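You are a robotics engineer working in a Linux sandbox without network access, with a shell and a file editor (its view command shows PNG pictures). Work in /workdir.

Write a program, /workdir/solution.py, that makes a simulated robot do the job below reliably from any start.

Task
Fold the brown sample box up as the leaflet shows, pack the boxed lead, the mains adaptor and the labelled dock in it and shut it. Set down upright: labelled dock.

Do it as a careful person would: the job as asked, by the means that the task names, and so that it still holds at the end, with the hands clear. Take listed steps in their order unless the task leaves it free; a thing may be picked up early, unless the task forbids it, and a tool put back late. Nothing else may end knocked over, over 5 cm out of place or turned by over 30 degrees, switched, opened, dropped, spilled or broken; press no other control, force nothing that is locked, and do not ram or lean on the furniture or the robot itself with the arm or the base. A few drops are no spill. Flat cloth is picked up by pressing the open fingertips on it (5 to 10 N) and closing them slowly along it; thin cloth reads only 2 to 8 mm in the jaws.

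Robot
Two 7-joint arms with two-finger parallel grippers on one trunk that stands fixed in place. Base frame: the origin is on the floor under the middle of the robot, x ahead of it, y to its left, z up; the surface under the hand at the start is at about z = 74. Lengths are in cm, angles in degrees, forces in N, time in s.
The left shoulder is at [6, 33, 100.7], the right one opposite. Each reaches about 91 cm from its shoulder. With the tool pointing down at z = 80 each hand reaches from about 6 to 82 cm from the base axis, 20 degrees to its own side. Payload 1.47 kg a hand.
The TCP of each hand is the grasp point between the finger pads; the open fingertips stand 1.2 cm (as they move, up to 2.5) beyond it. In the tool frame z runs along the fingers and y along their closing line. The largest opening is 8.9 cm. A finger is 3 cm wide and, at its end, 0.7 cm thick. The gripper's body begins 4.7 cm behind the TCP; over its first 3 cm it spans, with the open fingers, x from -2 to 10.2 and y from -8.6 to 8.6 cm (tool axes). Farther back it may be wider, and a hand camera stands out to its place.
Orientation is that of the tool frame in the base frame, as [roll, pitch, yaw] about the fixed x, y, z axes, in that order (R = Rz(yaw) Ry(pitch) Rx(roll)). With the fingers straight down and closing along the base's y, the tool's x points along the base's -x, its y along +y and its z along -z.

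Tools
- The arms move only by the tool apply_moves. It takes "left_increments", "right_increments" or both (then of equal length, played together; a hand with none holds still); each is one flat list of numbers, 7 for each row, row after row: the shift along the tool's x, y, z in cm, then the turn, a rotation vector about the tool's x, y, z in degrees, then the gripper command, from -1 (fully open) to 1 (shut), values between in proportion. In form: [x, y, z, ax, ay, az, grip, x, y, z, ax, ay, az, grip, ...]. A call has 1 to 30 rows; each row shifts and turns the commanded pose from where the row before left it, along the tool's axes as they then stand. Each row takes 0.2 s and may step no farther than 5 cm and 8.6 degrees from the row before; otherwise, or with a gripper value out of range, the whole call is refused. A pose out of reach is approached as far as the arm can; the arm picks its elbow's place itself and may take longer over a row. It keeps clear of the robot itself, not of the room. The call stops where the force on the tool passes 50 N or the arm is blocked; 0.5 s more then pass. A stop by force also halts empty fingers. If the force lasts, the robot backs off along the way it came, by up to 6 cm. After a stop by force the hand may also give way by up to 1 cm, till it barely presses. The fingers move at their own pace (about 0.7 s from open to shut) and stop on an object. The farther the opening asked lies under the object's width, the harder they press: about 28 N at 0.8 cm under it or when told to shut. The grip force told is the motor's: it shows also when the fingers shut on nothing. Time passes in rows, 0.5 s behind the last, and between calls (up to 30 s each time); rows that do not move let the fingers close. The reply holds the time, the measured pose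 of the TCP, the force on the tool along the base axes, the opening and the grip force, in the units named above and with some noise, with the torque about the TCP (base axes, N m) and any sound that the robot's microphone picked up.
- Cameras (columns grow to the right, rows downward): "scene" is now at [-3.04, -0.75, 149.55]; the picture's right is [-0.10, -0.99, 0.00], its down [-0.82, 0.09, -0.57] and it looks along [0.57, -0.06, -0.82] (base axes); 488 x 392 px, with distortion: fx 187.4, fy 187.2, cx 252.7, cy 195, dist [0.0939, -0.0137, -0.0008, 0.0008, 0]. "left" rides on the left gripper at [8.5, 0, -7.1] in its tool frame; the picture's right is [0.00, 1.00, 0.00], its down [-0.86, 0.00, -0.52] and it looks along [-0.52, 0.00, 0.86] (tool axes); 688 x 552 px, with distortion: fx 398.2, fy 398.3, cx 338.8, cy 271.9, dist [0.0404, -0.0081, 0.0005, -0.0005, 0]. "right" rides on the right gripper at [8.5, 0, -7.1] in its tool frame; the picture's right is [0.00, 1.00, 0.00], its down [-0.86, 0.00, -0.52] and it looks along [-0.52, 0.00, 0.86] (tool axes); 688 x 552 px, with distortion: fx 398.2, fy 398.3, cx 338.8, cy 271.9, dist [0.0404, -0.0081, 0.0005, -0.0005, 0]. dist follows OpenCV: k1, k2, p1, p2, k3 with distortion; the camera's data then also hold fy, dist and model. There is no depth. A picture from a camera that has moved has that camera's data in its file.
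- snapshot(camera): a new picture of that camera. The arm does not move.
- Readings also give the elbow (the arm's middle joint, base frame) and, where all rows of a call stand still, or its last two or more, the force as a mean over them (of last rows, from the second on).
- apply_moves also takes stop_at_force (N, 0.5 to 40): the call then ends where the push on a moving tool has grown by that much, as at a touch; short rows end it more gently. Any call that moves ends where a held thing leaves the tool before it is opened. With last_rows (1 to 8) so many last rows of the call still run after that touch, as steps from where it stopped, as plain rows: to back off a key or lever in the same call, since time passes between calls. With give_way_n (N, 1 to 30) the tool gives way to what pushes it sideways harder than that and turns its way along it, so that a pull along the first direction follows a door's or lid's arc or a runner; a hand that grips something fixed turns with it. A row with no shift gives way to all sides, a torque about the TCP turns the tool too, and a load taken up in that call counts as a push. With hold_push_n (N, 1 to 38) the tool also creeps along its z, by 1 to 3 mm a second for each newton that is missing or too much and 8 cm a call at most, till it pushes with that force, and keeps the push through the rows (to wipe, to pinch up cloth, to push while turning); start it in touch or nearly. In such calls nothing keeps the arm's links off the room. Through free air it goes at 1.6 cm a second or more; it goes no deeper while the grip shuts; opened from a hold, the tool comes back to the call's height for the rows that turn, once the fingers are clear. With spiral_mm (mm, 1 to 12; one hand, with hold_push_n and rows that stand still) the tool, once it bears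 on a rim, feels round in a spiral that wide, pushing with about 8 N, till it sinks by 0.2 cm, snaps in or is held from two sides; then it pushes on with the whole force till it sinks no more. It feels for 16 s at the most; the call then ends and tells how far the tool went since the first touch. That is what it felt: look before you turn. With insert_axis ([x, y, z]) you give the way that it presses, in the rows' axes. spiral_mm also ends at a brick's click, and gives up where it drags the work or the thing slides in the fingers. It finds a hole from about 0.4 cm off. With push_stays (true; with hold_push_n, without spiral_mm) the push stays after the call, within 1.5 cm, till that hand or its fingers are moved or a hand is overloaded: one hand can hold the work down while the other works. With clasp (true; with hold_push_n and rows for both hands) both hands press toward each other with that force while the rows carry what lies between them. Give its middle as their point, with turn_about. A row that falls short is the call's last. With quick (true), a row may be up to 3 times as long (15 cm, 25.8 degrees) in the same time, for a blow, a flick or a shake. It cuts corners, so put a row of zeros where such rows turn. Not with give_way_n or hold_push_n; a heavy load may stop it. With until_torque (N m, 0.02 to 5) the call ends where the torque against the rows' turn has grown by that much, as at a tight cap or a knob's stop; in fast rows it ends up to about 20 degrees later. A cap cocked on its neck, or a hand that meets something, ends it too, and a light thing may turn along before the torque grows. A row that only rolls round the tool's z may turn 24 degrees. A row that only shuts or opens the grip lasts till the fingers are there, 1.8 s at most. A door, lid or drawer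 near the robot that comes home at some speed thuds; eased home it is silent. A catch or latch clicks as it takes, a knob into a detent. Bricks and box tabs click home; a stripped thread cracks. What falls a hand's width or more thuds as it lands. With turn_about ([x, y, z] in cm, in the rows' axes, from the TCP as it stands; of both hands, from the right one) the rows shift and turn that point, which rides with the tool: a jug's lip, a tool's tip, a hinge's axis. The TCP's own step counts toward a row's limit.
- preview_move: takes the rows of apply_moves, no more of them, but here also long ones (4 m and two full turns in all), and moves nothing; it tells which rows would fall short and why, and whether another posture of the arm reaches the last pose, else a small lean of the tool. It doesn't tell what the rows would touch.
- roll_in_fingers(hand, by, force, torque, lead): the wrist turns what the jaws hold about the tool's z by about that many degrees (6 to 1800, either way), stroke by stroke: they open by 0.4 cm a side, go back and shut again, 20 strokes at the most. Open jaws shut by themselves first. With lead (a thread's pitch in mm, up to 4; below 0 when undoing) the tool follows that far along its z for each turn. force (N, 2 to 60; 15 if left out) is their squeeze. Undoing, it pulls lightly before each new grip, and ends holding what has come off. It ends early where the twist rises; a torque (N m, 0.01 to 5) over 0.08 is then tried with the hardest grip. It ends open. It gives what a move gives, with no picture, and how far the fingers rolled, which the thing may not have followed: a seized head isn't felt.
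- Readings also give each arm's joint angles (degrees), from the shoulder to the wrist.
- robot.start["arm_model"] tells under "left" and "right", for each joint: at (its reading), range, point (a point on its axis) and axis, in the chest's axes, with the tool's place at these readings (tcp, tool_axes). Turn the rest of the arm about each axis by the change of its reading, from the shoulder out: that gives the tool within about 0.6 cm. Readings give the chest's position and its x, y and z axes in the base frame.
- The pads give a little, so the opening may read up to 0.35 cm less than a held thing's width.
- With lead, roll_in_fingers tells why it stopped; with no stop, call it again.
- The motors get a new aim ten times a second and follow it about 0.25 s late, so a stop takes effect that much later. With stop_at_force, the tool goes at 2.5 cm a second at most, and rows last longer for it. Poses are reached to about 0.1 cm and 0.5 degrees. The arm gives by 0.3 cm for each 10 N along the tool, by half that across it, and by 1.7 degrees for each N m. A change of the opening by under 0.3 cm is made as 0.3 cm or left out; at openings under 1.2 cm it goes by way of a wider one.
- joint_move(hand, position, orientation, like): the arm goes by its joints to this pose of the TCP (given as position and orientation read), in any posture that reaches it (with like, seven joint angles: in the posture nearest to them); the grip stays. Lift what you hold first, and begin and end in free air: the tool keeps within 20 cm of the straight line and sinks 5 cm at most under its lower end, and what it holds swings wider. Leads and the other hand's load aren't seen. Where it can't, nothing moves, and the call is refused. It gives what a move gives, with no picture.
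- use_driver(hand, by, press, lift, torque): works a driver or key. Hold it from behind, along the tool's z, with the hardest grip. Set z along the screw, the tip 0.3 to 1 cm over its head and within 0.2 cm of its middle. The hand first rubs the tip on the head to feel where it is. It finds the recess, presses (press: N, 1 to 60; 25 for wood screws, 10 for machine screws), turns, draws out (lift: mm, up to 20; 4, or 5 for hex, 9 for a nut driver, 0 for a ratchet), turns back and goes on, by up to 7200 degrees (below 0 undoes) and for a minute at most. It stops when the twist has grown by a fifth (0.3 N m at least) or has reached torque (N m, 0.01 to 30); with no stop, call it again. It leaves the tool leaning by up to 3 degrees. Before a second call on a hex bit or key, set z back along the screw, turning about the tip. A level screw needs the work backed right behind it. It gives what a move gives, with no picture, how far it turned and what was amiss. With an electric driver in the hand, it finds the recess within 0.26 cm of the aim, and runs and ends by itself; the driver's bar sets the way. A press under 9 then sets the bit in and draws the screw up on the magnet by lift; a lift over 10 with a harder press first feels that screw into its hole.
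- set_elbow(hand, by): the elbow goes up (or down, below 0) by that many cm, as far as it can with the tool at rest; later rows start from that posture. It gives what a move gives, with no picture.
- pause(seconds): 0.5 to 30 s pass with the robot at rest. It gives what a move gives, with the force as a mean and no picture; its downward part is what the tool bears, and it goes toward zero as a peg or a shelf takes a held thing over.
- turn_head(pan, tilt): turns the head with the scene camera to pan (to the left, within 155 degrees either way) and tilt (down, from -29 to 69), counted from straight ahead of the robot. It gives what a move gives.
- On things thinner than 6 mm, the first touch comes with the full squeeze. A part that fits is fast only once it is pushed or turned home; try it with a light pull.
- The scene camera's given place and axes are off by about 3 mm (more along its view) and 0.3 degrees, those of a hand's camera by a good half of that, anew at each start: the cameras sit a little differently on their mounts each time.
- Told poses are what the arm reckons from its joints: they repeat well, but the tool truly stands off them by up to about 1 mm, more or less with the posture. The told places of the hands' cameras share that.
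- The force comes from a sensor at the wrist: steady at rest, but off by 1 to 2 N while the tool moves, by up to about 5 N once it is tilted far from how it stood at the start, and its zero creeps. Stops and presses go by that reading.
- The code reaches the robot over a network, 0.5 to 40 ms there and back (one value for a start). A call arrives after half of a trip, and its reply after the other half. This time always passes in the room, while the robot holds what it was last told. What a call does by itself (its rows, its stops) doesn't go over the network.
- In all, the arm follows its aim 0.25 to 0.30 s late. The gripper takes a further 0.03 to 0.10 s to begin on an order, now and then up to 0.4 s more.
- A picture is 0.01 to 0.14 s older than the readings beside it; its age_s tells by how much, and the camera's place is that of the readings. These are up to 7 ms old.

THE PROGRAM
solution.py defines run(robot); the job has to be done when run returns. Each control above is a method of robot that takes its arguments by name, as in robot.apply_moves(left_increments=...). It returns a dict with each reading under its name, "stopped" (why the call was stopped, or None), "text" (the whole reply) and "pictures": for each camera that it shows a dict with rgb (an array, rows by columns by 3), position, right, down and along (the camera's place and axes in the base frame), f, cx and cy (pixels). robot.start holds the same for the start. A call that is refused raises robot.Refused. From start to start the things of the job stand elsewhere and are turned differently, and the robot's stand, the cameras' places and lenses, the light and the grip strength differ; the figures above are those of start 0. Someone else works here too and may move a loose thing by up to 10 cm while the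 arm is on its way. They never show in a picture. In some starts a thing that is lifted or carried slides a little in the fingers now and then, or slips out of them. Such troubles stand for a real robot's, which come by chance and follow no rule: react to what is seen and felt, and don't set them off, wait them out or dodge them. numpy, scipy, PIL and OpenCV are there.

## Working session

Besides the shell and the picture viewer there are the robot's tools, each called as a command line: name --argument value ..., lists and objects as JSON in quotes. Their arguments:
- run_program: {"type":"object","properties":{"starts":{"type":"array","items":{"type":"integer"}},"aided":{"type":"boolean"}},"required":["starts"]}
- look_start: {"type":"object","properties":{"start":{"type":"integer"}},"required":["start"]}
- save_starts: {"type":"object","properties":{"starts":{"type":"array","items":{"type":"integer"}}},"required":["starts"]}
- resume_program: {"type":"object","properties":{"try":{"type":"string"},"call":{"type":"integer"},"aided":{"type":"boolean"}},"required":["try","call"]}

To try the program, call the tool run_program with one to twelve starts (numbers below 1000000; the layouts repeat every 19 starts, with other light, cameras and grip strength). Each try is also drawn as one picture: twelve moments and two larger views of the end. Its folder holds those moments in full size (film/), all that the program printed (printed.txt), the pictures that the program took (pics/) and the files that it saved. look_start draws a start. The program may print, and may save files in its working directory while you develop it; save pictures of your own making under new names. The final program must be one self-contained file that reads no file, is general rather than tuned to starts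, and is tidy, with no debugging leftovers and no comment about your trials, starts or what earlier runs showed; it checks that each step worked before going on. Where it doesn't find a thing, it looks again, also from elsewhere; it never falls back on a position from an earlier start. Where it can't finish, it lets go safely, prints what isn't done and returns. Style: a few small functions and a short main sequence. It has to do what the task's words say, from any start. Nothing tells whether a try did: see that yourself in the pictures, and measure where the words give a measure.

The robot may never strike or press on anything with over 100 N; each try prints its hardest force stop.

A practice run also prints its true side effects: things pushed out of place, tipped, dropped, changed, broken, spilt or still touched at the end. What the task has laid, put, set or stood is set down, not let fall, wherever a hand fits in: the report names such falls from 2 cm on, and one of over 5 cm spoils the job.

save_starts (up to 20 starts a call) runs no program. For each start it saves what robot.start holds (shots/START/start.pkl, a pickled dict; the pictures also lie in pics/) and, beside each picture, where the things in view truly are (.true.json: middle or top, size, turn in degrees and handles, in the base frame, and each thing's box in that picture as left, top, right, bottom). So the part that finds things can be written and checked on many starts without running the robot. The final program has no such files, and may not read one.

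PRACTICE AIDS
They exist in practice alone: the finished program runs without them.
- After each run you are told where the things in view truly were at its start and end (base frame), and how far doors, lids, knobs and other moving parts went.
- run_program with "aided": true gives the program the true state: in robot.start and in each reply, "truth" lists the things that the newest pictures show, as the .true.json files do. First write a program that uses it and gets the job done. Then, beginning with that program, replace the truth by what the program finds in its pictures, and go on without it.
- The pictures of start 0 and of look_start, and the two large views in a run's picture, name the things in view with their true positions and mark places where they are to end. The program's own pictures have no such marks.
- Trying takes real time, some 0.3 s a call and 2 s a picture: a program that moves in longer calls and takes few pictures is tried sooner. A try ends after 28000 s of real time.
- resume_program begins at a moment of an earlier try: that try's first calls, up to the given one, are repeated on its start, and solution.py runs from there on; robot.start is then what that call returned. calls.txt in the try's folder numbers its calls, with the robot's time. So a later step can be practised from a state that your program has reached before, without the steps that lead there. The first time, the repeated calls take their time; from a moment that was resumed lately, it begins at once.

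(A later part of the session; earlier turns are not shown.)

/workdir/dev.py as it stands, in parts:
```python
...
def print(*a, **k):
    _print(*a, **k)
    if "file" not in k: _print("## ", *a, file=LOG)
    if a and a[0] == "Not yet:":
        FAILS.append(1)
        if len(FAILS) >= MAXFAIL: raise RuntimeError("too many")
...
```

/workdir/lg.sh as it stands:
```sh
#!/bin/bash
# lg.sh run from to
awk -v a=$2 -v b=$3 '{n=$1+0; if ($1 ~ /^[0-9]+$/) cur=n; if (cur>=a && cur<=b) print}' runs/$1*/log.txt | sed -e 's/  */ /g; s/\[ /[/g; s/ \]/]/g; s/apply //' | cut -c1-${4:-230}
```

View /workdir/v.png

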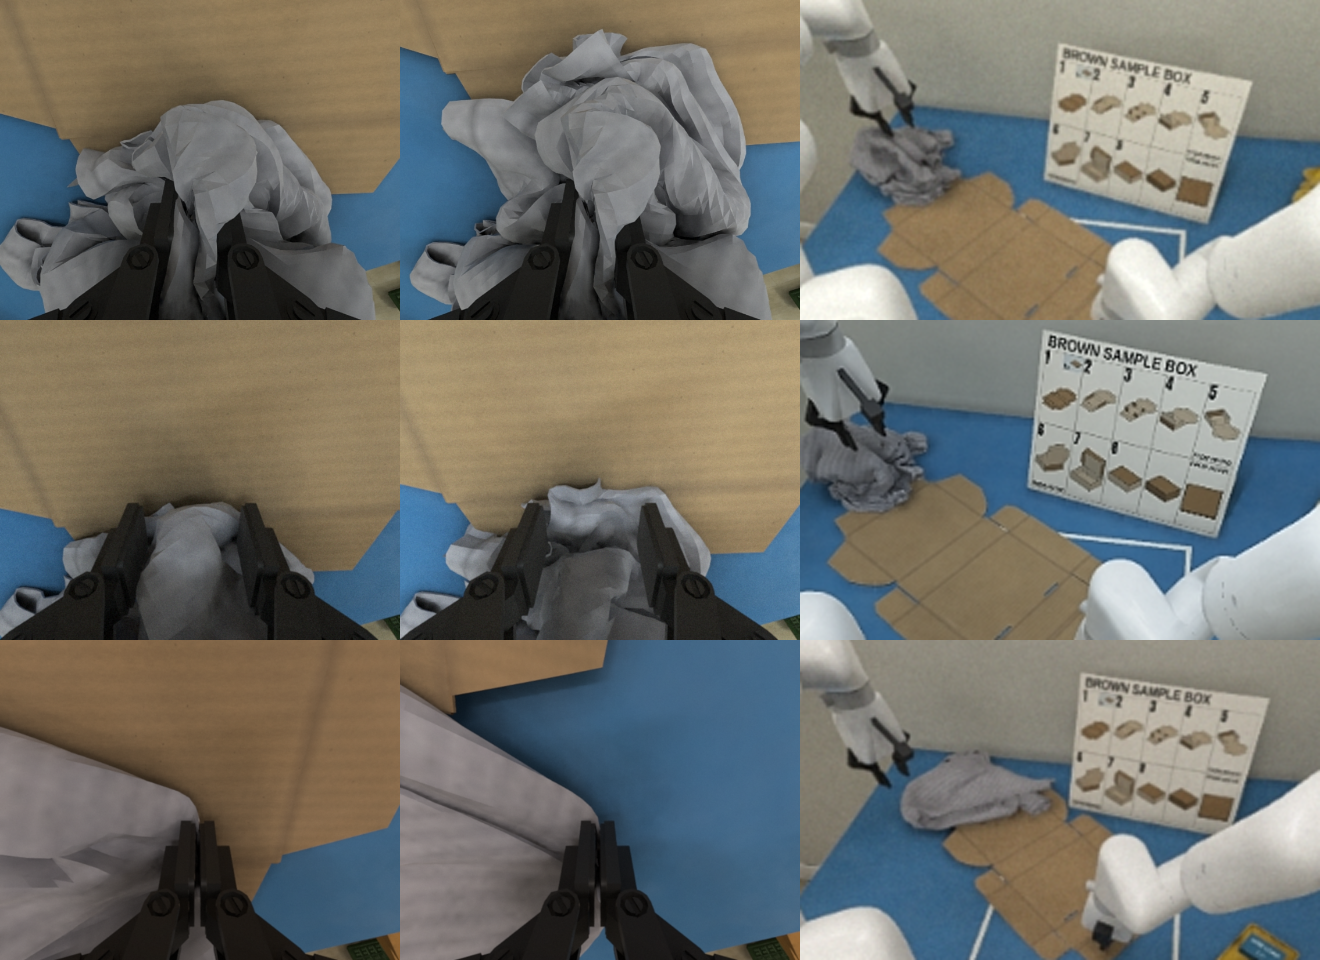

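```bash
cd /workdir
./lg.sh 047_start9 4 16 200 | sed 's/ q\[.*e\[[^]]*\]//'; ./lg.sh 045_start9 3 22 200 | sed 's/ q\[.*e\[[^]]*\]//';  ./lg.sh 057_start66 5 9 200 | sed 's/ q\[.*e\[[^]]*\]//'; ls runs/057_start66/film
```

```text
4 8s snaps scene view<dev_view<survey 
 FIT 141cm 0.0s (50.4,34.3,-102.5) err(-0.5,0.5,0.5) tilt 0/1
5 8s snaps scene view<dev_view<uncover 
6 12s travel<press<uncover l[71.9 64.1 85.5] F[0. -0.5 -0.2] w0.0/22 {w+=-2 w-=1 box[58.9 27.4 74.4 -24. 1.] t-shirt[81.4 55.7 77.3 0. 0.]} 
7 15s press<uncover<find_box l[71.9 64.2 78.5] F[0.3 -0.6 0.3] w0.0/22 {e-+=2 box[58.8 27.1 74.6 -32. 2.] t-shirt[82.7 54.2 77.2 0. 0.]} 
8 17s press<uncover<find_box l[72. 64.2 76.8] F[-1.4 -1. 2.8] w0.0/22 {ba=-1 e-+=3 box[59.2 28.1 74.7 -36. 2.] t-shirt[83.6 53.5 77.3 0. 0.]} 
9 22s travel<press<uncover r[47.9 23.6 84.1] F[-0.2 0. -0.2] w0.0/21 {e+-=1} 
10 25s press<uncover<find_box r[48. 23.7 77.1] F[-0.5 0. -0.4] w0.0/22 
11 27s press<uncover<find_box r[48.1 23.8 76.5] F[-2.9 -3.6 8.8] w0.0/23 {fr=2 e++=2} 
12 34s drag<uncover<find_box r[45.2 9.2 76.5] F[1.5 12.8 26.6] w0.0/22 {fr=0 ba=1 fl=-1 e++=1 box[56.1 18.3 74.2 -26. 0.] t-shirt[79.2 49. 77. 0. 0.]} 
13 34s drag<uncover<find_box r[44.5 7. 76.5] F[2.1 10. 26.1] w0.0/22 {box[55.6 16.5 74.2 -26. 0.] t-shirt[78.7 47.9 76.9 0. 0.]} 
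14 36s rise<park<survey l[71.9 64.2 91.4] F[-0.1 -0.6 -0.1] w0.0/22 
15 38s rise<park<survey r[44.2 6.4 90.] F[-0.1 -0.1 -0.2] w0.0/22 
16 40s rise<park<survey l[72. 64.2 98.] F[0.2 -0.1 0.1] w0.0/22 
5 8s snaps scene view<dev_view<shirt_test 
covered 67.703125 [68.3 60.] d [-0.5 -0.9] front [65.5 54.9] depth 12.736216799602744 width 12.618362753790752
6 14s travel<shirt_test l[66.7 57. 85.1] F[-0.1 -0.2 0.5] w8.9/0 {w+=-2 e-+=2 box[58. 29.5 74.6 -25. 2.] t-shirt[80.4 57.2 77.5 0. 0.]} 
7 16s grip<shirt_test r[54. -31. 102.] F[0.1 -0. -0.2] w0.0/23 {w-=1} 
8 21s travel<shirt_test r[48.2 22.2 78.4] F[-0.2 -0.5 0.] w0.0/23 {e+-=1} 
9 24s shirt_test r[48.3 22.4 76.7] F[-2.1 -3.4 9.9] w0.0/22 {fr=2 ba=-1 li=-1 e++=2 e+-=2} 
00_0s.png
01_7s.png
02_8s.png
03_14s.png
04_21s.png
05_28s.png
06_39s.png
07_45s.png
08_51s.png
09_54s.png
10_56s.png
11_56s.pngawk: fatal: cannot open file `runs/045_start9*/log.txt' for reading: No such file or directory
```

View /workdir/runs/057_start66/film.png

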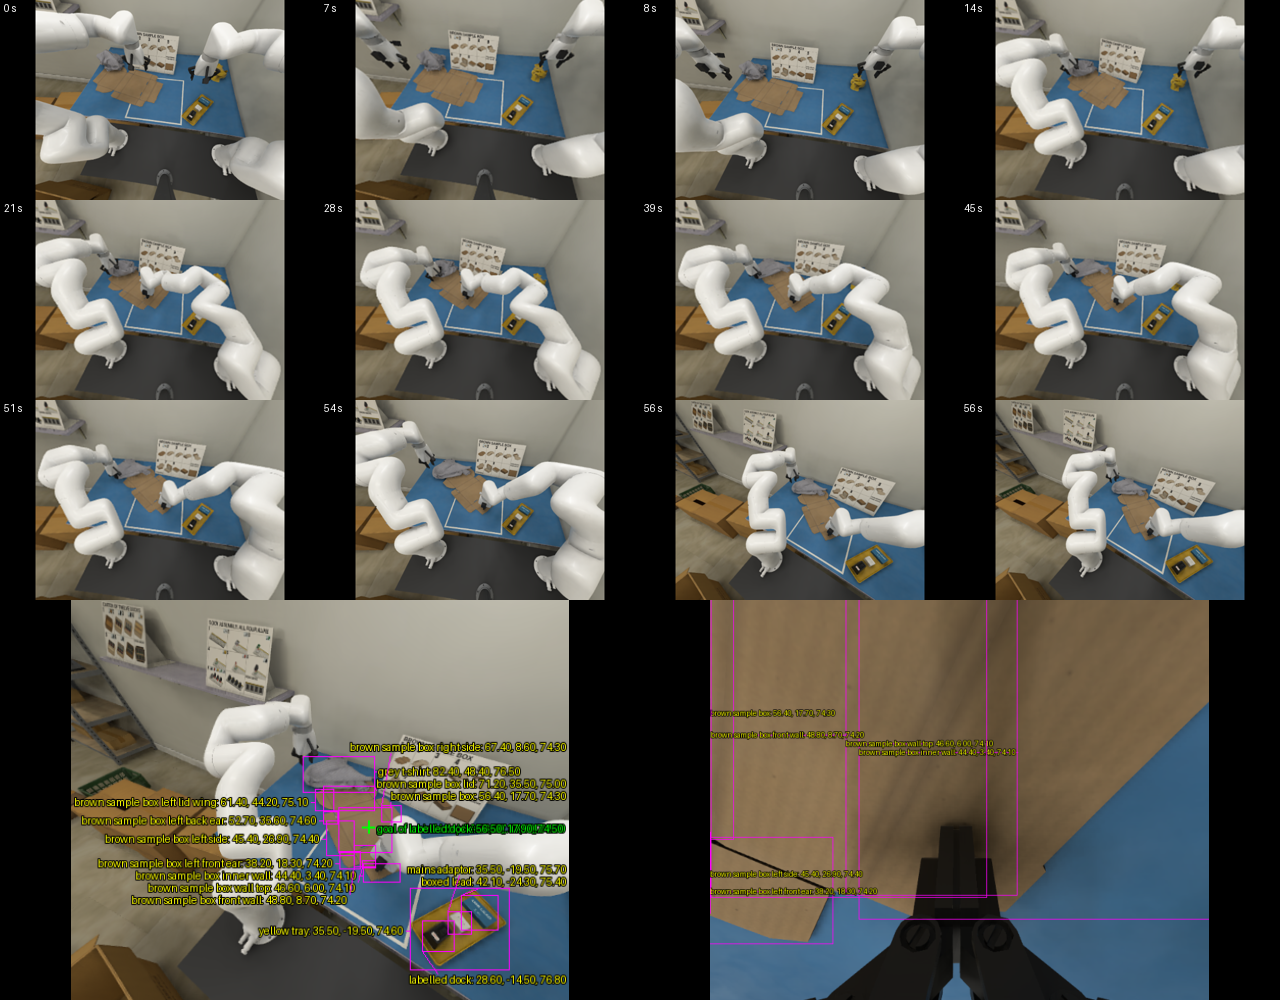

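```bash
cd /workdir; ls runs/047_start6/film runs/043_start6/film runs/041_start6/film runs/045_start9/film| tr '\n' ' '; cat runs/043_start6/printed.txt | head -20 | cut -c1-200; python3 - <<'E'
import cv2,glob,numpy as np
fs=[sorted(glob.glob(f'/workdir/runs/{r}/film/*.png')) for r in ('047_start6','043_start6','045_start9')]
rows=[]
for f in fs:
    ims=[cv2.imread(f[i]) for i in (1,4,7,-1)]
    rows.append(np.hstack([cv2.resize(im[int(im.shape[0]*.1):int(im.shape[0]*.65),int(im.shape[1]*.15):int(im.shape[1]*.7)],(380,300),interpolation=cv2.INTER_CUBIC) for im in ims]))
cv2.imwrite('/workdir/v.png',np.vstack(rows))
E
```

```text
runs/041_start6/film: 00_0s.png 01_36s.png 02_54s.png 03_85s.png 04_120s.png 05_156s.png 06_190s.png 07_257s.png 08_326s.png 09_399s.png 10_434s.png 11_436s.png  runs/043_start6/film: 00_0s.png 01_7s.png 02_8s.png 03_9s.png 04_18s.png 05_23s.png 06_30s.png 07_35s.png 08_37s.png 09_43s.png 10_43s.png 11_43s.png  runs/047_start6/film: 00_0s.png 01_7s.png 02_8s.png 03_8s.png 04_9s.png 05_16s.png 06_23s.png 07_28s.png 08_35s.png 09_35s.png 10_39s.png 11_39s.png DONE
t=42 calls=23 (46.8,20.5,-119.3) err(-0.1,-0.1,-0.3) tilt 0/0ls: cannot access 'runs/045_start9/film': No such file or directory
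Traceback (most recent call last):
  File "<stdin>", line 5, in <module>
IndexError: list index out of range
```

View /workdir/v.png

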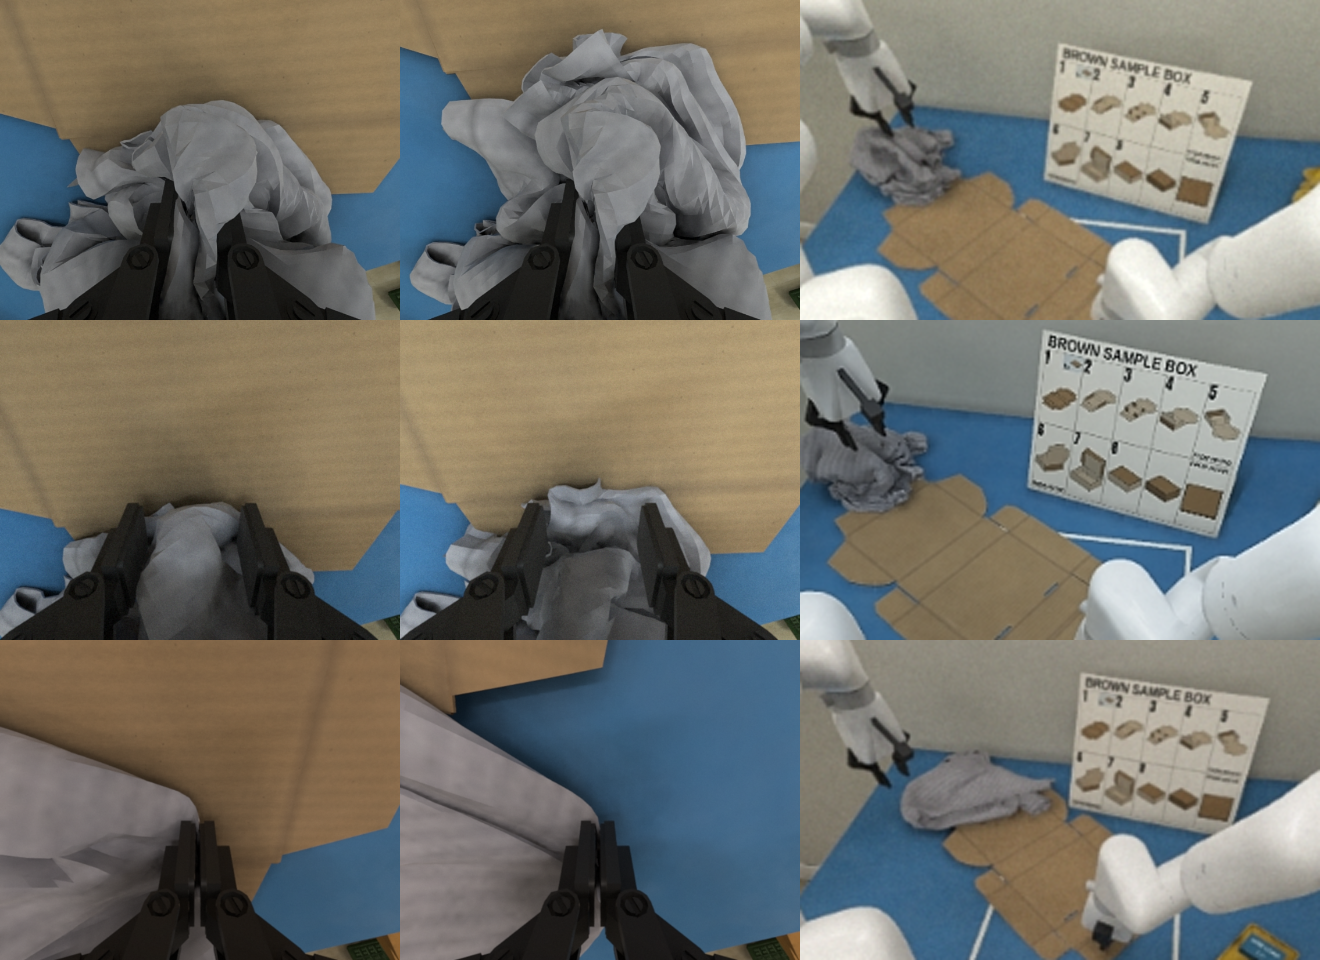

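```bash
cd /workdir; python3 - <<'E'
import cv2,glob,numpy as np
fs=[sorted(glob.glob(f'/workdir/runs/{r}/film/*.png')) for r in ('047_start6','041_start6','047_start9')]
rows=[]
for f,ix in zip(fs,((2,7,8,11),(1,3,7,11),(1,3,7,11))):
    ims=[cv2.imread(f[i]) for i in ix]; print([f[i].split('/')[-1] for i in ix])
    rows.append(np.hstack([cv2.resize(im[int(im.shape[0]*.1):int(im.shape[0]*.65),int(im.shape[1]*.15):int(im.shape[1]*.7)],(380,300),interpolation=cv2.INTER_CUBIC) for im in ims]))
cv2.imwrite('/workdir/v.png',np.vstack(rows))
E
grep -o "^[0-9]* [0-9]*s\|t-shirt\[[^]]*\]\|box\[[^]]*\]" runs/041_start6/log.txt | tr '\n' ' ' | sed 's/[0-9]* [0-9]*s \([0-9]* [0-9]*s \)*\([0-9]* [0-9]*s\)/\2/g; s/  */ /g' | cut -c1-1500
```

```text
['02_8s.png', '07_28s.png', '08_35s.png', '11_39s.png']
['01_36s.png', '03_85s.png', '07_257s.png', '11_436s.png']
['01_27s.png', '03_94s.png', '07_291s.png', '11_396s.png']
193 435s 
```

View /workdir/v.png

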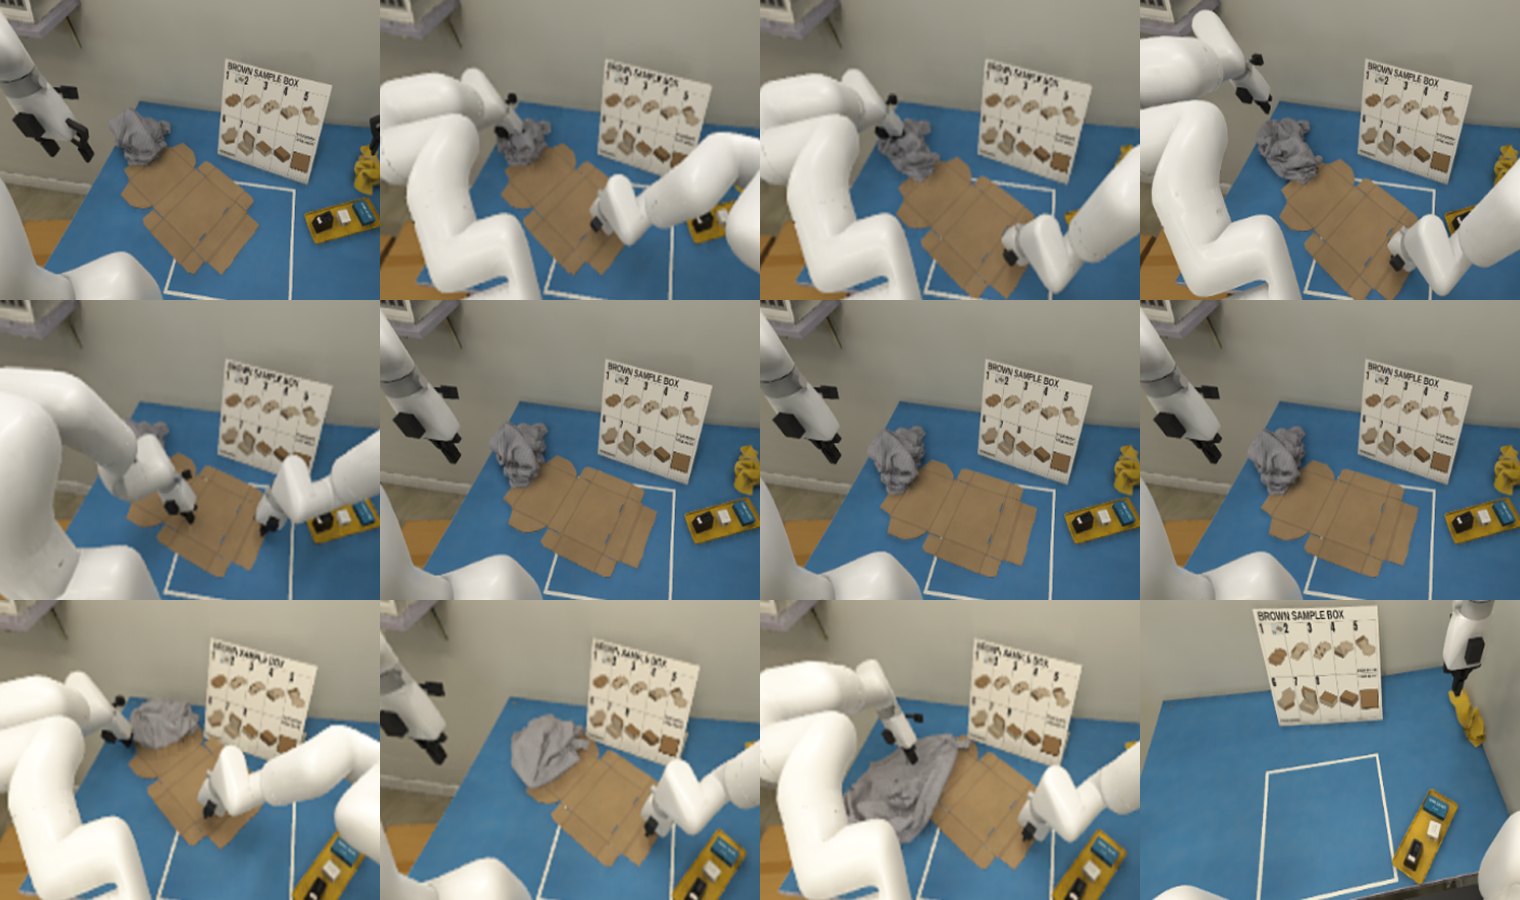

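```bash
cd /workdir; ls; wc -l src/*.py; cat src/a_geometry.py src/b_vision.py
```

```text
cases.pkl
ct.py
dev.py
devlib.py
dry.py
ed.py
exp.py
extra.py
it1.py
it2.py
it3.py
it4.py
it5.py
it6.py
it7.py
it8.py
k1.py
k2.py
k3.py
k4.py
k5.py
k6.py
kin.py
kt.py
lg.sh
lib.py
mk.py
mk.sh
old_solution_040.py
ops.py
pics
rf.py
rl.sh
runs
shots
solution.py
src
start0
sub.py
summ.py
t1.py
t2.py
t3.py
t4.py
t5.py
t6.py
t7.py
t8.py
t9.py
v.png
vt.py
  100 src/a_geometry.py
  254 src/b_vision.py
  157 src/c_arms.py
  243 src/d_job.py
  201 src/e_steps.py
  182 src/f_pack.py
 1137 total
"""Fold a flat mailer box, pack a lead, an adaptor and a dock in it and shut it.

Lengths are in cm, angles in degrees, forces in N. Box axes: the origin lies on the table
under the middle of the base, u points to the front wall, v along it and z up.
"""
import contextlib
import re

import cv2
import numpy as np
from scipy.spatial.transform import Rotation

TABLE = 74.0
X, Y, Z = np.eye(3)
HALF = 0.15                     # half the card's thickness
FLOOR = 0.35                    # height of the floors of the tray and of the box
# size: foot, top and height; squeeze: how far under its width it is gripped; place: u and the distance beyond the box's middle
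ITEMS = {
    "boxed lead": dict(colour="blue", size=((7.7, 4.5), (7.7, 4.5), 2.0), width=4.6, squeeze=0.5, place=(0.0, 3.9)),
    "mains adaptor": dict(colour="white", size=((3.9, 3.2), (4.3, 3.5), 2.6), width=3.8, squeeze=1.2, place=(3.6, -3.8)),
    "labelled dock": dict(colour="black", size=((6.3, 4.0), (5.5, 2.5), 4.8), width=4.3, squeeze=1.2, place=(-3.3, -3.8)),
}


class Trouble(Exception):
    """A step did not work."""


# ---------------------------------------------------------------- geometry

def cs(angle):
    return np.array([np.cos(np.radians(angle)), np.sin(np.radians(angle))])


def rot(axis, angle):
    return Rotation.from_rotvec(np.multiply(axis, angle), degrees=True).as_matrix()


def down(camera):
    """Tool axes with the fingers straight down and the hand camera toward `camera`."""
    return np.c_[camera, np.cross(camera, Z), -Z]


def wrap(angle):
    return (angle + 180) % 360 - 180


def mirrored(half):
    return half + [(u, -v) for u, v in half[::-1]]


def blank_panels():
    """name: (parent, point on its crease, outward direction, outline), all as the card lies flat."""
    panels = {
        "base": (None, (-8.65, 0), X, mirrored([(-8.65, 11.15), (8.65, 11.15)])),
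        "front": ("base", (8.65, 0), X, mirrored([(8.65, 11.3), (14.95, 11.3)])),
        "top": ("front", (14.95, 0), X, mirrored([(14.95, 10.9), (15.68, 10.9)])),
        "inner": ("top", (15.68, 0), X, mirrored([(15.68, 10.9), (21.8, 10.6), (21.8, 7.7), (22.05, 7.6),
                                                  (22.05, 4.6), (21.8, 4.5)])),
        "back": ("base", (-8.65, 0), -X, mirrored([(-8.65, 11.2), (-14.95, 11.2)])),
        "lid": ("back", (-14.95, 0), -X, mirrored([(-14.95, 10.7), (-31.26, 10.7)])),
        "flap": ("lid", (-31.26, 0), -X, mirrored([(-31.26, 10.2), (-36.7, 9.1)])),
    }
    wing = [(0.7, 0), (0.95, 1.15), (1.65, 2.3), (3.0, 3.4), (6.7, 5.55), (13.55, 5.55), (15.6, 0)]
    ear = [(8.32, 11.45), (14.3, 11.45), (14.3, 16.25), (12.35, 17.3), (8.32, 17.3)]
    for s in (1, -1):
        side = [(-8.32, 11.15), (8.32, 11.15), (8.32, 17.5), (-8.32, 17.5)]
        panels["side", s] = ("base", (0, s * 11.15), s * Y, [(u, s * v) for u, v in side])
        panels["wing", s] = ("lid", (0, s * 10.7), s * Y, [(-14.95 - a, s * (10.7 + d)) for a, d in wing])
        for e in (1, -1):
            panels["ear", e, s] = (("side", s), (e * 8.32, 0), e * X, [(e * u, s * v) for u, v in ear])
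    return panels


PANELS = blank_panels()


def placed(state):
    """The origin and the axes of the thing that `state` describes."""
    return np.array([state["x"], state["y"], TABLE]), rot(Z, state["yaw"])


def box_solids(state):
    """Each panel as a slab: the corners of its two faces, in the base frame."""
    frames, solids = {None: placed(state)}, []
    for name, (parent, crease, outward, outline) in PANELS.items():
        origin, axes = frames[parent]
        pivot, bend = np.array([*crease, HALF]), rot(np.cross(outward, Z), state[name])
        origin, axes = frames[name] = origin + axes @ (pivot - bend @ pivot), axes @ bend
        solids.append(origin + np.array([[(u, v, z) for u, v in outline] for z in (0, 2 * HALF)]) @ axes.T)
    return solids


def item_solids(state):
    """An item as one block, from the length and width of its foot and top and its height."""
    origin, axes = placed(state)
    foot, top, height = state["size"]
    corners = np.array([(1, 1), (1, -1), (-1, -1), (-1, 1)]) / 2
    faces = [np.c_[corners * foot, [FLOOR] * 4], np.c_[corners * top, [FLOOR + height] * 4]]
    return [origin + np.array(faces) @ axes.T]

# ---------------------------------------------------------------- vision

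MAP_CORNER, MAP_STEP, MAP_SIZE = np.array([8.0, -62.0]), 0.125, (740, 1140)
MOUNT_ERROR = {"scene": (0.3,) * 3 + (0.3,) * 3, "left": (0.2,) * 3 + (0.2,) * 3, "right": (0.2,) * 3 + (0.2,) * 3}


def colour_classes(rgb, mat_pixels):
    """Masks by colour, judged against the blue mat so that light and colour cast drop out."""
    r, g, b = np.log(rgb + 4).transpose(2, 0, 1)
    mat_r, mat_g, mat_b = np.log(np.median(mat_pixels, axis=0) + 4)
    warm, green = r - b - (mat_r - mat_b), g - (r + b) / 2 - (mat_g - (mat_r + mat_b) / 2)
    level = np.log(rgb.max(2) + 4) - mat_b
    return {"mat": warm < 0.35,
            "card": (warm > 1.08) & (warm < 1.8) & (abs(green + 0.04) < 0.15),
            "yellow": (warm > 1.0) & (green > 0.1),
            "cool": warm < 1.08,
            "blue": warm < 0.8,
            "teal": (warm < 0.75) & (level > -0.45) & (cv2.GaussianBlur(green + 0.17 * warm, (0, 0), 1.5) > 0.035),
            "white": (abs(warm - 0.9) < 0.17) & (level > -0.2),
            "dim": level < -0.55,
            "black": (warm > 0.55) & (level < -0.7)}


def tidied(mask, line, gap):
    """The mask without lines and gaps under these widths, in pixels."""
    disc = lambda size: cv2.getStructuringElement(cv2.MORPH_ELLIPSE, (size, size))
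    return cv2.morphologyEx(cv2.morphologyEx(np.uint8(mask), cv2.MORPH_OPEN, disc(line)), cv2.MORPH_CLOSE, disc(gap))


def patches(mask, least, most):
    """The connected parts of a mask with an area between these, in square cm."""
    count, labels, boxes, _ = cv2.connectedComponentsWithStats(np.uint8(mask), connectivity=4)
    return [labels == i for i in range(1, count) if least < boxes[i, 4] * MAP_STEP ** 2 < most]


def hull(mask):
    corners = cv2.findNonZero(np.uint8(mask))
    canvas = np.zeros(mask.shape, np.uint8)
    return (canvas if corners is None else cv2.fillConvexPoly(canvas, cv2.convexHull(corners), 1)) > 0


class View:
    """A picture laid flat on the table, where every outline is a shadow cast from the camera."""

    def __init__(self, camera, picture):
        self.camera, self.eye = camera, np.array(picture["position"], float)
        self.axes = np.array([picture[k] for k in ("right", "down", "along")], float)
        self.f = picture["f"]
        lens = np.array([[self.f, 0, picture["cx"]], [0, picture.get("fy", self.f), picture["cy"]], [0, 0, 1]])
        rgb = np.ascontiguousarray(picture["rgb"], np.float32)
        rgb = cv2.undistort(cv2.GaussianBlur(rgb, (0, 0), 0.7), lens, np.array(picture.get("dist", [0.0] * 5), float))
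        to_camera = self.axes @ np.c_[MAP_STEP * X, MAP_STEP * Y, np.array([*MAP_CORNER, TABLE]) - self.eye]
        self.rgb = cv2.warpPerspective(rgb, lens @ to_camera, MAP_SIZE, flags=cv2.INTER_LINEAR | cv2.WARP_INVERSE_MAP)
        rows, columns = np.ogrid[:MAP_SIZE[1], :MAP_SIZE[0]]
        seen = (to_camera[2, 0] * columns + to_camera[2, 1] * rows + to_camera[2, 2] > 5) & (self.rgb.max(2) > 12)
        blue = rgb[rgb[..., 2] > 1.5 * rgb[..., 0] + 6]
        classes = colour_classes(self.rgb, blue if len(blue) > 200 else [(55, 90, 120)])
        self.mask = {name: (mask & seen).astype(np.float32) for name, mask in classes.items()}
        self.warmth = self.rgb[..., 0] - self.rgb[..., 2]

    def shadow(self, points, state):
        """Map pixels of points, allowing for how the camera really sits on its mount."""
        error = np.array([state[self.camera, i] for i in range(6)]).reshape(2, 3) @ self.axes
        rays = (points - self.eye - error[0]) @ rot(error[1], 1)
        drop = np.maximum(-rays[..., 2:], 1.0)
        return (self.eye[:2] + rays[..., :2] * (self.eye[2] - TABLE) / drop - MAP_CORNER) / MAP_STEP

    def silhouette(self, solids, state):
        canvas = np.zeros(MAP_SIZE[::-1], np.uint8)
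        for solid in solids:
            faces = np.round(16 * self.shadow(solid, state)).astype(np.int32)
            rims = np.stack([faces[0], np.roll(faces[0], 1, 0), np.roll(faces[1], 1, 0), faces[1]], 1)
            for polygon in (*faces, *rims):
                cv2.fillPoly(canvas, [polygon], 1, shift=4)
        return canvas

    def evidence(self):
        return self.mask["card"] - self.mask["mat"]


def sample(image, pixels):
    pixels = pixels.astype(np.float32)
    return cv2.remap(image, pixels[..., 0], pixels[..., 1], cv2.INTER_LINEAR)


def edge_segments(solids):
    return np.concatenate([np.stack([face, np.roll(face, 1, 0)], 1) for solid in solids for face in solid])


def outline_points(view, solids, state):
    """Points on the model's outline: their segment, their place along it, their pixel and the outward normal."""
    segments = edge_segments(solids)
    counts = np.round(np.linalg.norm(segments[:, 1] - segments[:, 0], axis=1) / 0.8).astype(int)
    index = np.repeat(np.arange(len(counts)), counts)
    share = np.concatenate([(np.arange(n) + 0.5) / max(n, 1) for n in counts])[:, None]
    start, step = segments[index, 0], segments[index, 1] - segments[index, 0]
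    pixel = view.shadow(start + share * step, state)
    tangent = view.shadow(start + (share + 0.01) * step, state) - pixel
    normal = tangent[:, ::-1] * (1, -1) / (np.linalg.norm(tangent, axis=1, keepdims=True) + 1e-9)
    cover = sample(view.silhouette(solids, state).astype(np.float32),
                   pixel[:, None] + np.array([-5, -1.2, 1.2, 5])[:, None] * normal[:, None])
    drop = (cover[:, :2] - cover[:, 2:]).sum(1)
    keep = abs(drop) > 1.6
    return index[keep], share[keep], pixel[keep], (normal * np.sign(drop)[:, None])[keep]


def edge_offsets(view, pixel, normal, span):
    """How many pixels along each normal the card gives way to the mat; nan where it doesn't."""
    gap = int(np.ceil(2.2 * (view.eye[2] - TABLE) / view.f / MAP_STEP))
    steps = np.arange(-span - gap - 3, span + gap + 4)
    line = pixel[:, None] + steps[:, None] * normal[:, None]
    card, mat, warmth = (sample(image, line) for image in (view.mask["card"], view.mask["mat"], view.warmth))
    centres, band = np.flatnonzero(abs(steps) <= span), np.arange(gap + 1, gap + 4)
    clear = np.minimum(card[:, centres[:, None] - band].mean(2), mat[:, centres[:, None] + band].mean(2))
    slope = warmth[:, centres - 1] - warmth[:, centres + 1]
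    best = centres[np.argmax((clear > 0.7) * slope, axis=1)]
    rows = np.arange(len(pixel))
    window = warmth[rows[:, None], best[:, None] + np.arange(-gap - 2, gap + 3)]
    inside = (window - window[:, -1:]) / np.maximum(window[:, :1] - window[:, -1:], 1)
    offsets = steps[best] + np.clip(inside, 0, 1).sum(1) - gap - 2.5
    return np.where(clear[rows, best - centres[0]] > 0.7, offsets, np.nan)


def refine(views, state, spread):
    """Fit the entries of `state` named in `spread` to the card's edges. Gives the length of edge that fits."""
    keys, sigma = list(spread), np.array(list(spread.values()), float)
    prior = np.array([state[k] for k in keys])
    for span in (14, 10, 6, 4, 3, 3):
        solids = box_solids(state)
        nudged = [{**state, k: state[k] + 0.02} for k in keys]
        models = [edge_segments(box_solids(s)) for s in nudged]
        slopes, misses, fitted = [np.diag(1 / sigma)], [(prior - [state[k] for k in keys]) / sigma], 0
        for view in views:
            index, share, pixel, normal = outline_points(view, solids, state)
            if not len(index):
                continue
            offset = edge_offsets(view, pixel, normal, span)
            moved = [view.shadow(m[index, 0] * (1 - share) + m[index, 1] * share, s) for m, s in zip(models, nudged)]
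            slope = np.einsum("kij,ij->ik", np.array(moved) - pixel, normal) / 0.02
            distance = np.hypot(np.linalg.norm(pixel * MAP_STEP + MAP_CORNER - view.eye[:2], axis=1), view.eye[2] - TABLE)
            weight = 1 / (1 + (2 * offset / span) ** 2) / (1 + 2 * distance / view.f / MAP_STEP)
            found = ~np.isnan(offset)
            slopes.append((slope * weight[:, None])[found])
            misses.append((offset * weight)[found])
            fitted += 0.8 * np.sum(abs(offset[found]) < 2)
        change = np.linalg.lstsq(np.vstack(slopes), np.concatenate(misses), rcond=None)[0]
        for key, step in zip(keys, change):
            state[key] += step
    return fitted


def search_pose(view, evidence, model, state, turns, scale=0.25):
    """Search the whole table for the model's silhouette. Gives the share of it that the evidence bears out."""
    shrink = lambda image: cv2.resize(image, None, fx=scale, fy=scale, interpolation=cv2.INTER_AREA)
    margin, best = 40, (-np.inf,)
    evidence = cv2.copyMakeBorder(shrink(evidence), *[margin] * 4, cv2.BORDER_CONSTANT)
    for yaw in state["yaw"] + np.array(turns):
        shape = view.silhouette(model({**state, "yaw": yaw}), state)
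        halo = cv2.dilate(shape, np.ones((23, 23), np.uint8))
        left, top, width, height = cv2.boundingRect(halo)
        if min(width, height) < 24:
            return 0
        template = shrink((2 * shape.astype(np.float32) - halo)[top:top + height, left:left + width])
        _, score, _, at = cv2.minMaxLoc(cv2.matchTemplate(evidence, template, cv2.TM_CCORR))
        shift = ((np.array(at) - margin) / scale - (left, top)) * MAP_STEP
        best = max(best, (score / scale ** 2 / shape.sum(), yaw, *shift))
    state.update(x=state["x"] + best[2], y=state["y"] + best[3], yaw=wrap(best[1]))
    return best[0]


def search_box(view, state, postures, turns):
    """The place and the posture in which the box best matches a view."""
    def search(posture):
        found = {**state, **posture}
        search_pose(view, evidence, box_solids, found, turns)
        return search_pose(view, evidence, box_solids, found, range(-6, 7, 2)) * view.silhouette(box_solids(found), found).sum(), found
    evidence = view.evidence()
    return max(map(search, postures or [{}]), key=lambda result: result[0])[1]


def fit_box(views, state, doubts, free=()):
    """Change over to crease angles from each list in `doubts` where they match clearly better, and refine."""
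    evidence = [view.evidence() for view in views]

    def score(shape):
        solids = box_solids({**state, **shape})
        return sum(e[v.silhouette(solids, state) > 0].sum() for v, e in zip(views, evidence))
    for shapes in doubts:
        state.update(max([{}, *shapes], key=lambda shape: score(shape) - 150 * bool(shape)))
    spread = {"x": 2, "y": 2, "yaw": 5, **{name: 6 for name in PANELS if state[name]}, **dict(free)}
    fitted, missing = refine(views, state, spread), 0
    for view in views:
        _, _, pixel, normal = outline_points(view, box_solids(state), state)
        if len(pixel):
            missing += 0.8 * sample(view.mask["mat"], (pixel - 6 * normal)[None]).sum()
    return fitted > 30 and missing < 0.12 * fitted


def loose_patches(view, state, without):
    """The outlines of things on the table or the box that are neither mat nor tray nor card, nor mainly of the colour `without`."""
    mask = {name: image > 0 for name, image in view.mask.items()}
    union = lambda parts: np.any([*parts, np.zeros_like(mask["mat"])], axis=0)
    tray = union(map(hull, patches(tidied(mask["yellow"], 3, 9), 40, np.inf)))
    open_mat = union(patches(mask["mat"] & ~tray, 70, np.inf))
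    loose = tidied((mask["cool"] | mask["dim"] & tray) & (~open_mat | mask["teal"]), 3, 9)
    loose[tidied(tidied(mask[without] & loose, 1, 7), 21, 1) > 0] = 0
    table = hull(tidied(open_mat | tray, 25, 1) | view.silhouette(box_solids(state), state))
    return [loose & cv2.dilate(np.uint8(patch), np.ones((7, 7))) > 0
            for patch in patches(tidied(loose, 15, 1), 9, 110) if table[patch].mean() > 0.9]


def fit_item(view, state, item):
    """Where the item best matches a patch of its colour, and how well (0 to 1)."""
    best = item, 0
    for patch in loose_patches(view, state, "white" if item["colour"] == "black" else "black"):
        if view.mask[item["colour"]][patch].mean() > 0.45:
            found = {**state, **item}
            for turns, scale in ((range(0, 180, 30), 0.25), (range(0, 180, 9), 0.5), (range(-6, 7, 2), 1)):
                search_pose(view, patch.astype(np.float32), item_solids, found, turns, scale)
            shape = view.silhouette(item_solids(found), found) > 0
            best = max(best, (found, (shape & patch).sum() / (shape | patch).sum()), key=lambda result: result[1])
    return best


def cloth_spot(view, state):
    """Where to hold a cloth that lies over the card: next to the covered part, but off the card. None if it is bare."""
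    card = view.silhouette(box_solids(state), state)
    covered = tidied(card * (view.mask["cool"] > view.mask["mat"]), 19, 1)
    covered[:, :int((40 - MAP_CORNER[0]) / MAP_STEP)] = 0
    if covered.sum() * MAP_STEP ** 2 < 15:
        return None
    beside = np.argwhere(cv2.distanceTransform(1 - card, cv2.DIST_L2, 5) > 4 / MAP_STEP)
    nearest = beside[np.argmin(np.linalg.norm(beside - np.argwhere(covered).mean(0), axis=1))]
    return nearest[::-1] * MAP_STEP + MAP_CORNER


def table_marks(view):
    """The x of the table's near edge, the tray's middle and the y of its left end."""
    mat_columns = np.flatnonzero(view.mask["mat"].mean(0) > 0.25)
    if not len(mat_columns):
        return None
    yellow = view.mask["yellow"][:, mat_columns[0]:mat_columns[0] + int(44 / MAP_STEP)]
    count, _, boxes, middles = cv2.connectedComponentsWithStats(tidied(yellow, 5, 45))
    if count < 2 or boxes[1:, 4].max() * MAP_STEP ** 2 < 80:
        return None
    tray = 1 + np.argmax(boxes[1:, 4])
    edge = MAP_CORNER[0] + mat_columns[0] * MAP_STEP
    return edge, middles[tray] * MAP_STEP + (edge, MAP_CORNER[1]), MAP_CORNER[1] + (boxes[tray, 1] + boxes[tray, 3]) * MAP_STEP


def new_state():
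    state = dict.fromkeys([*PANELS, *((camera, i) for camera in MOUNT_ERROR for i in range(6))], 0.0)
    return {**state, "x": 50.0, "y": 22.0, "yaw": 0.0}
```

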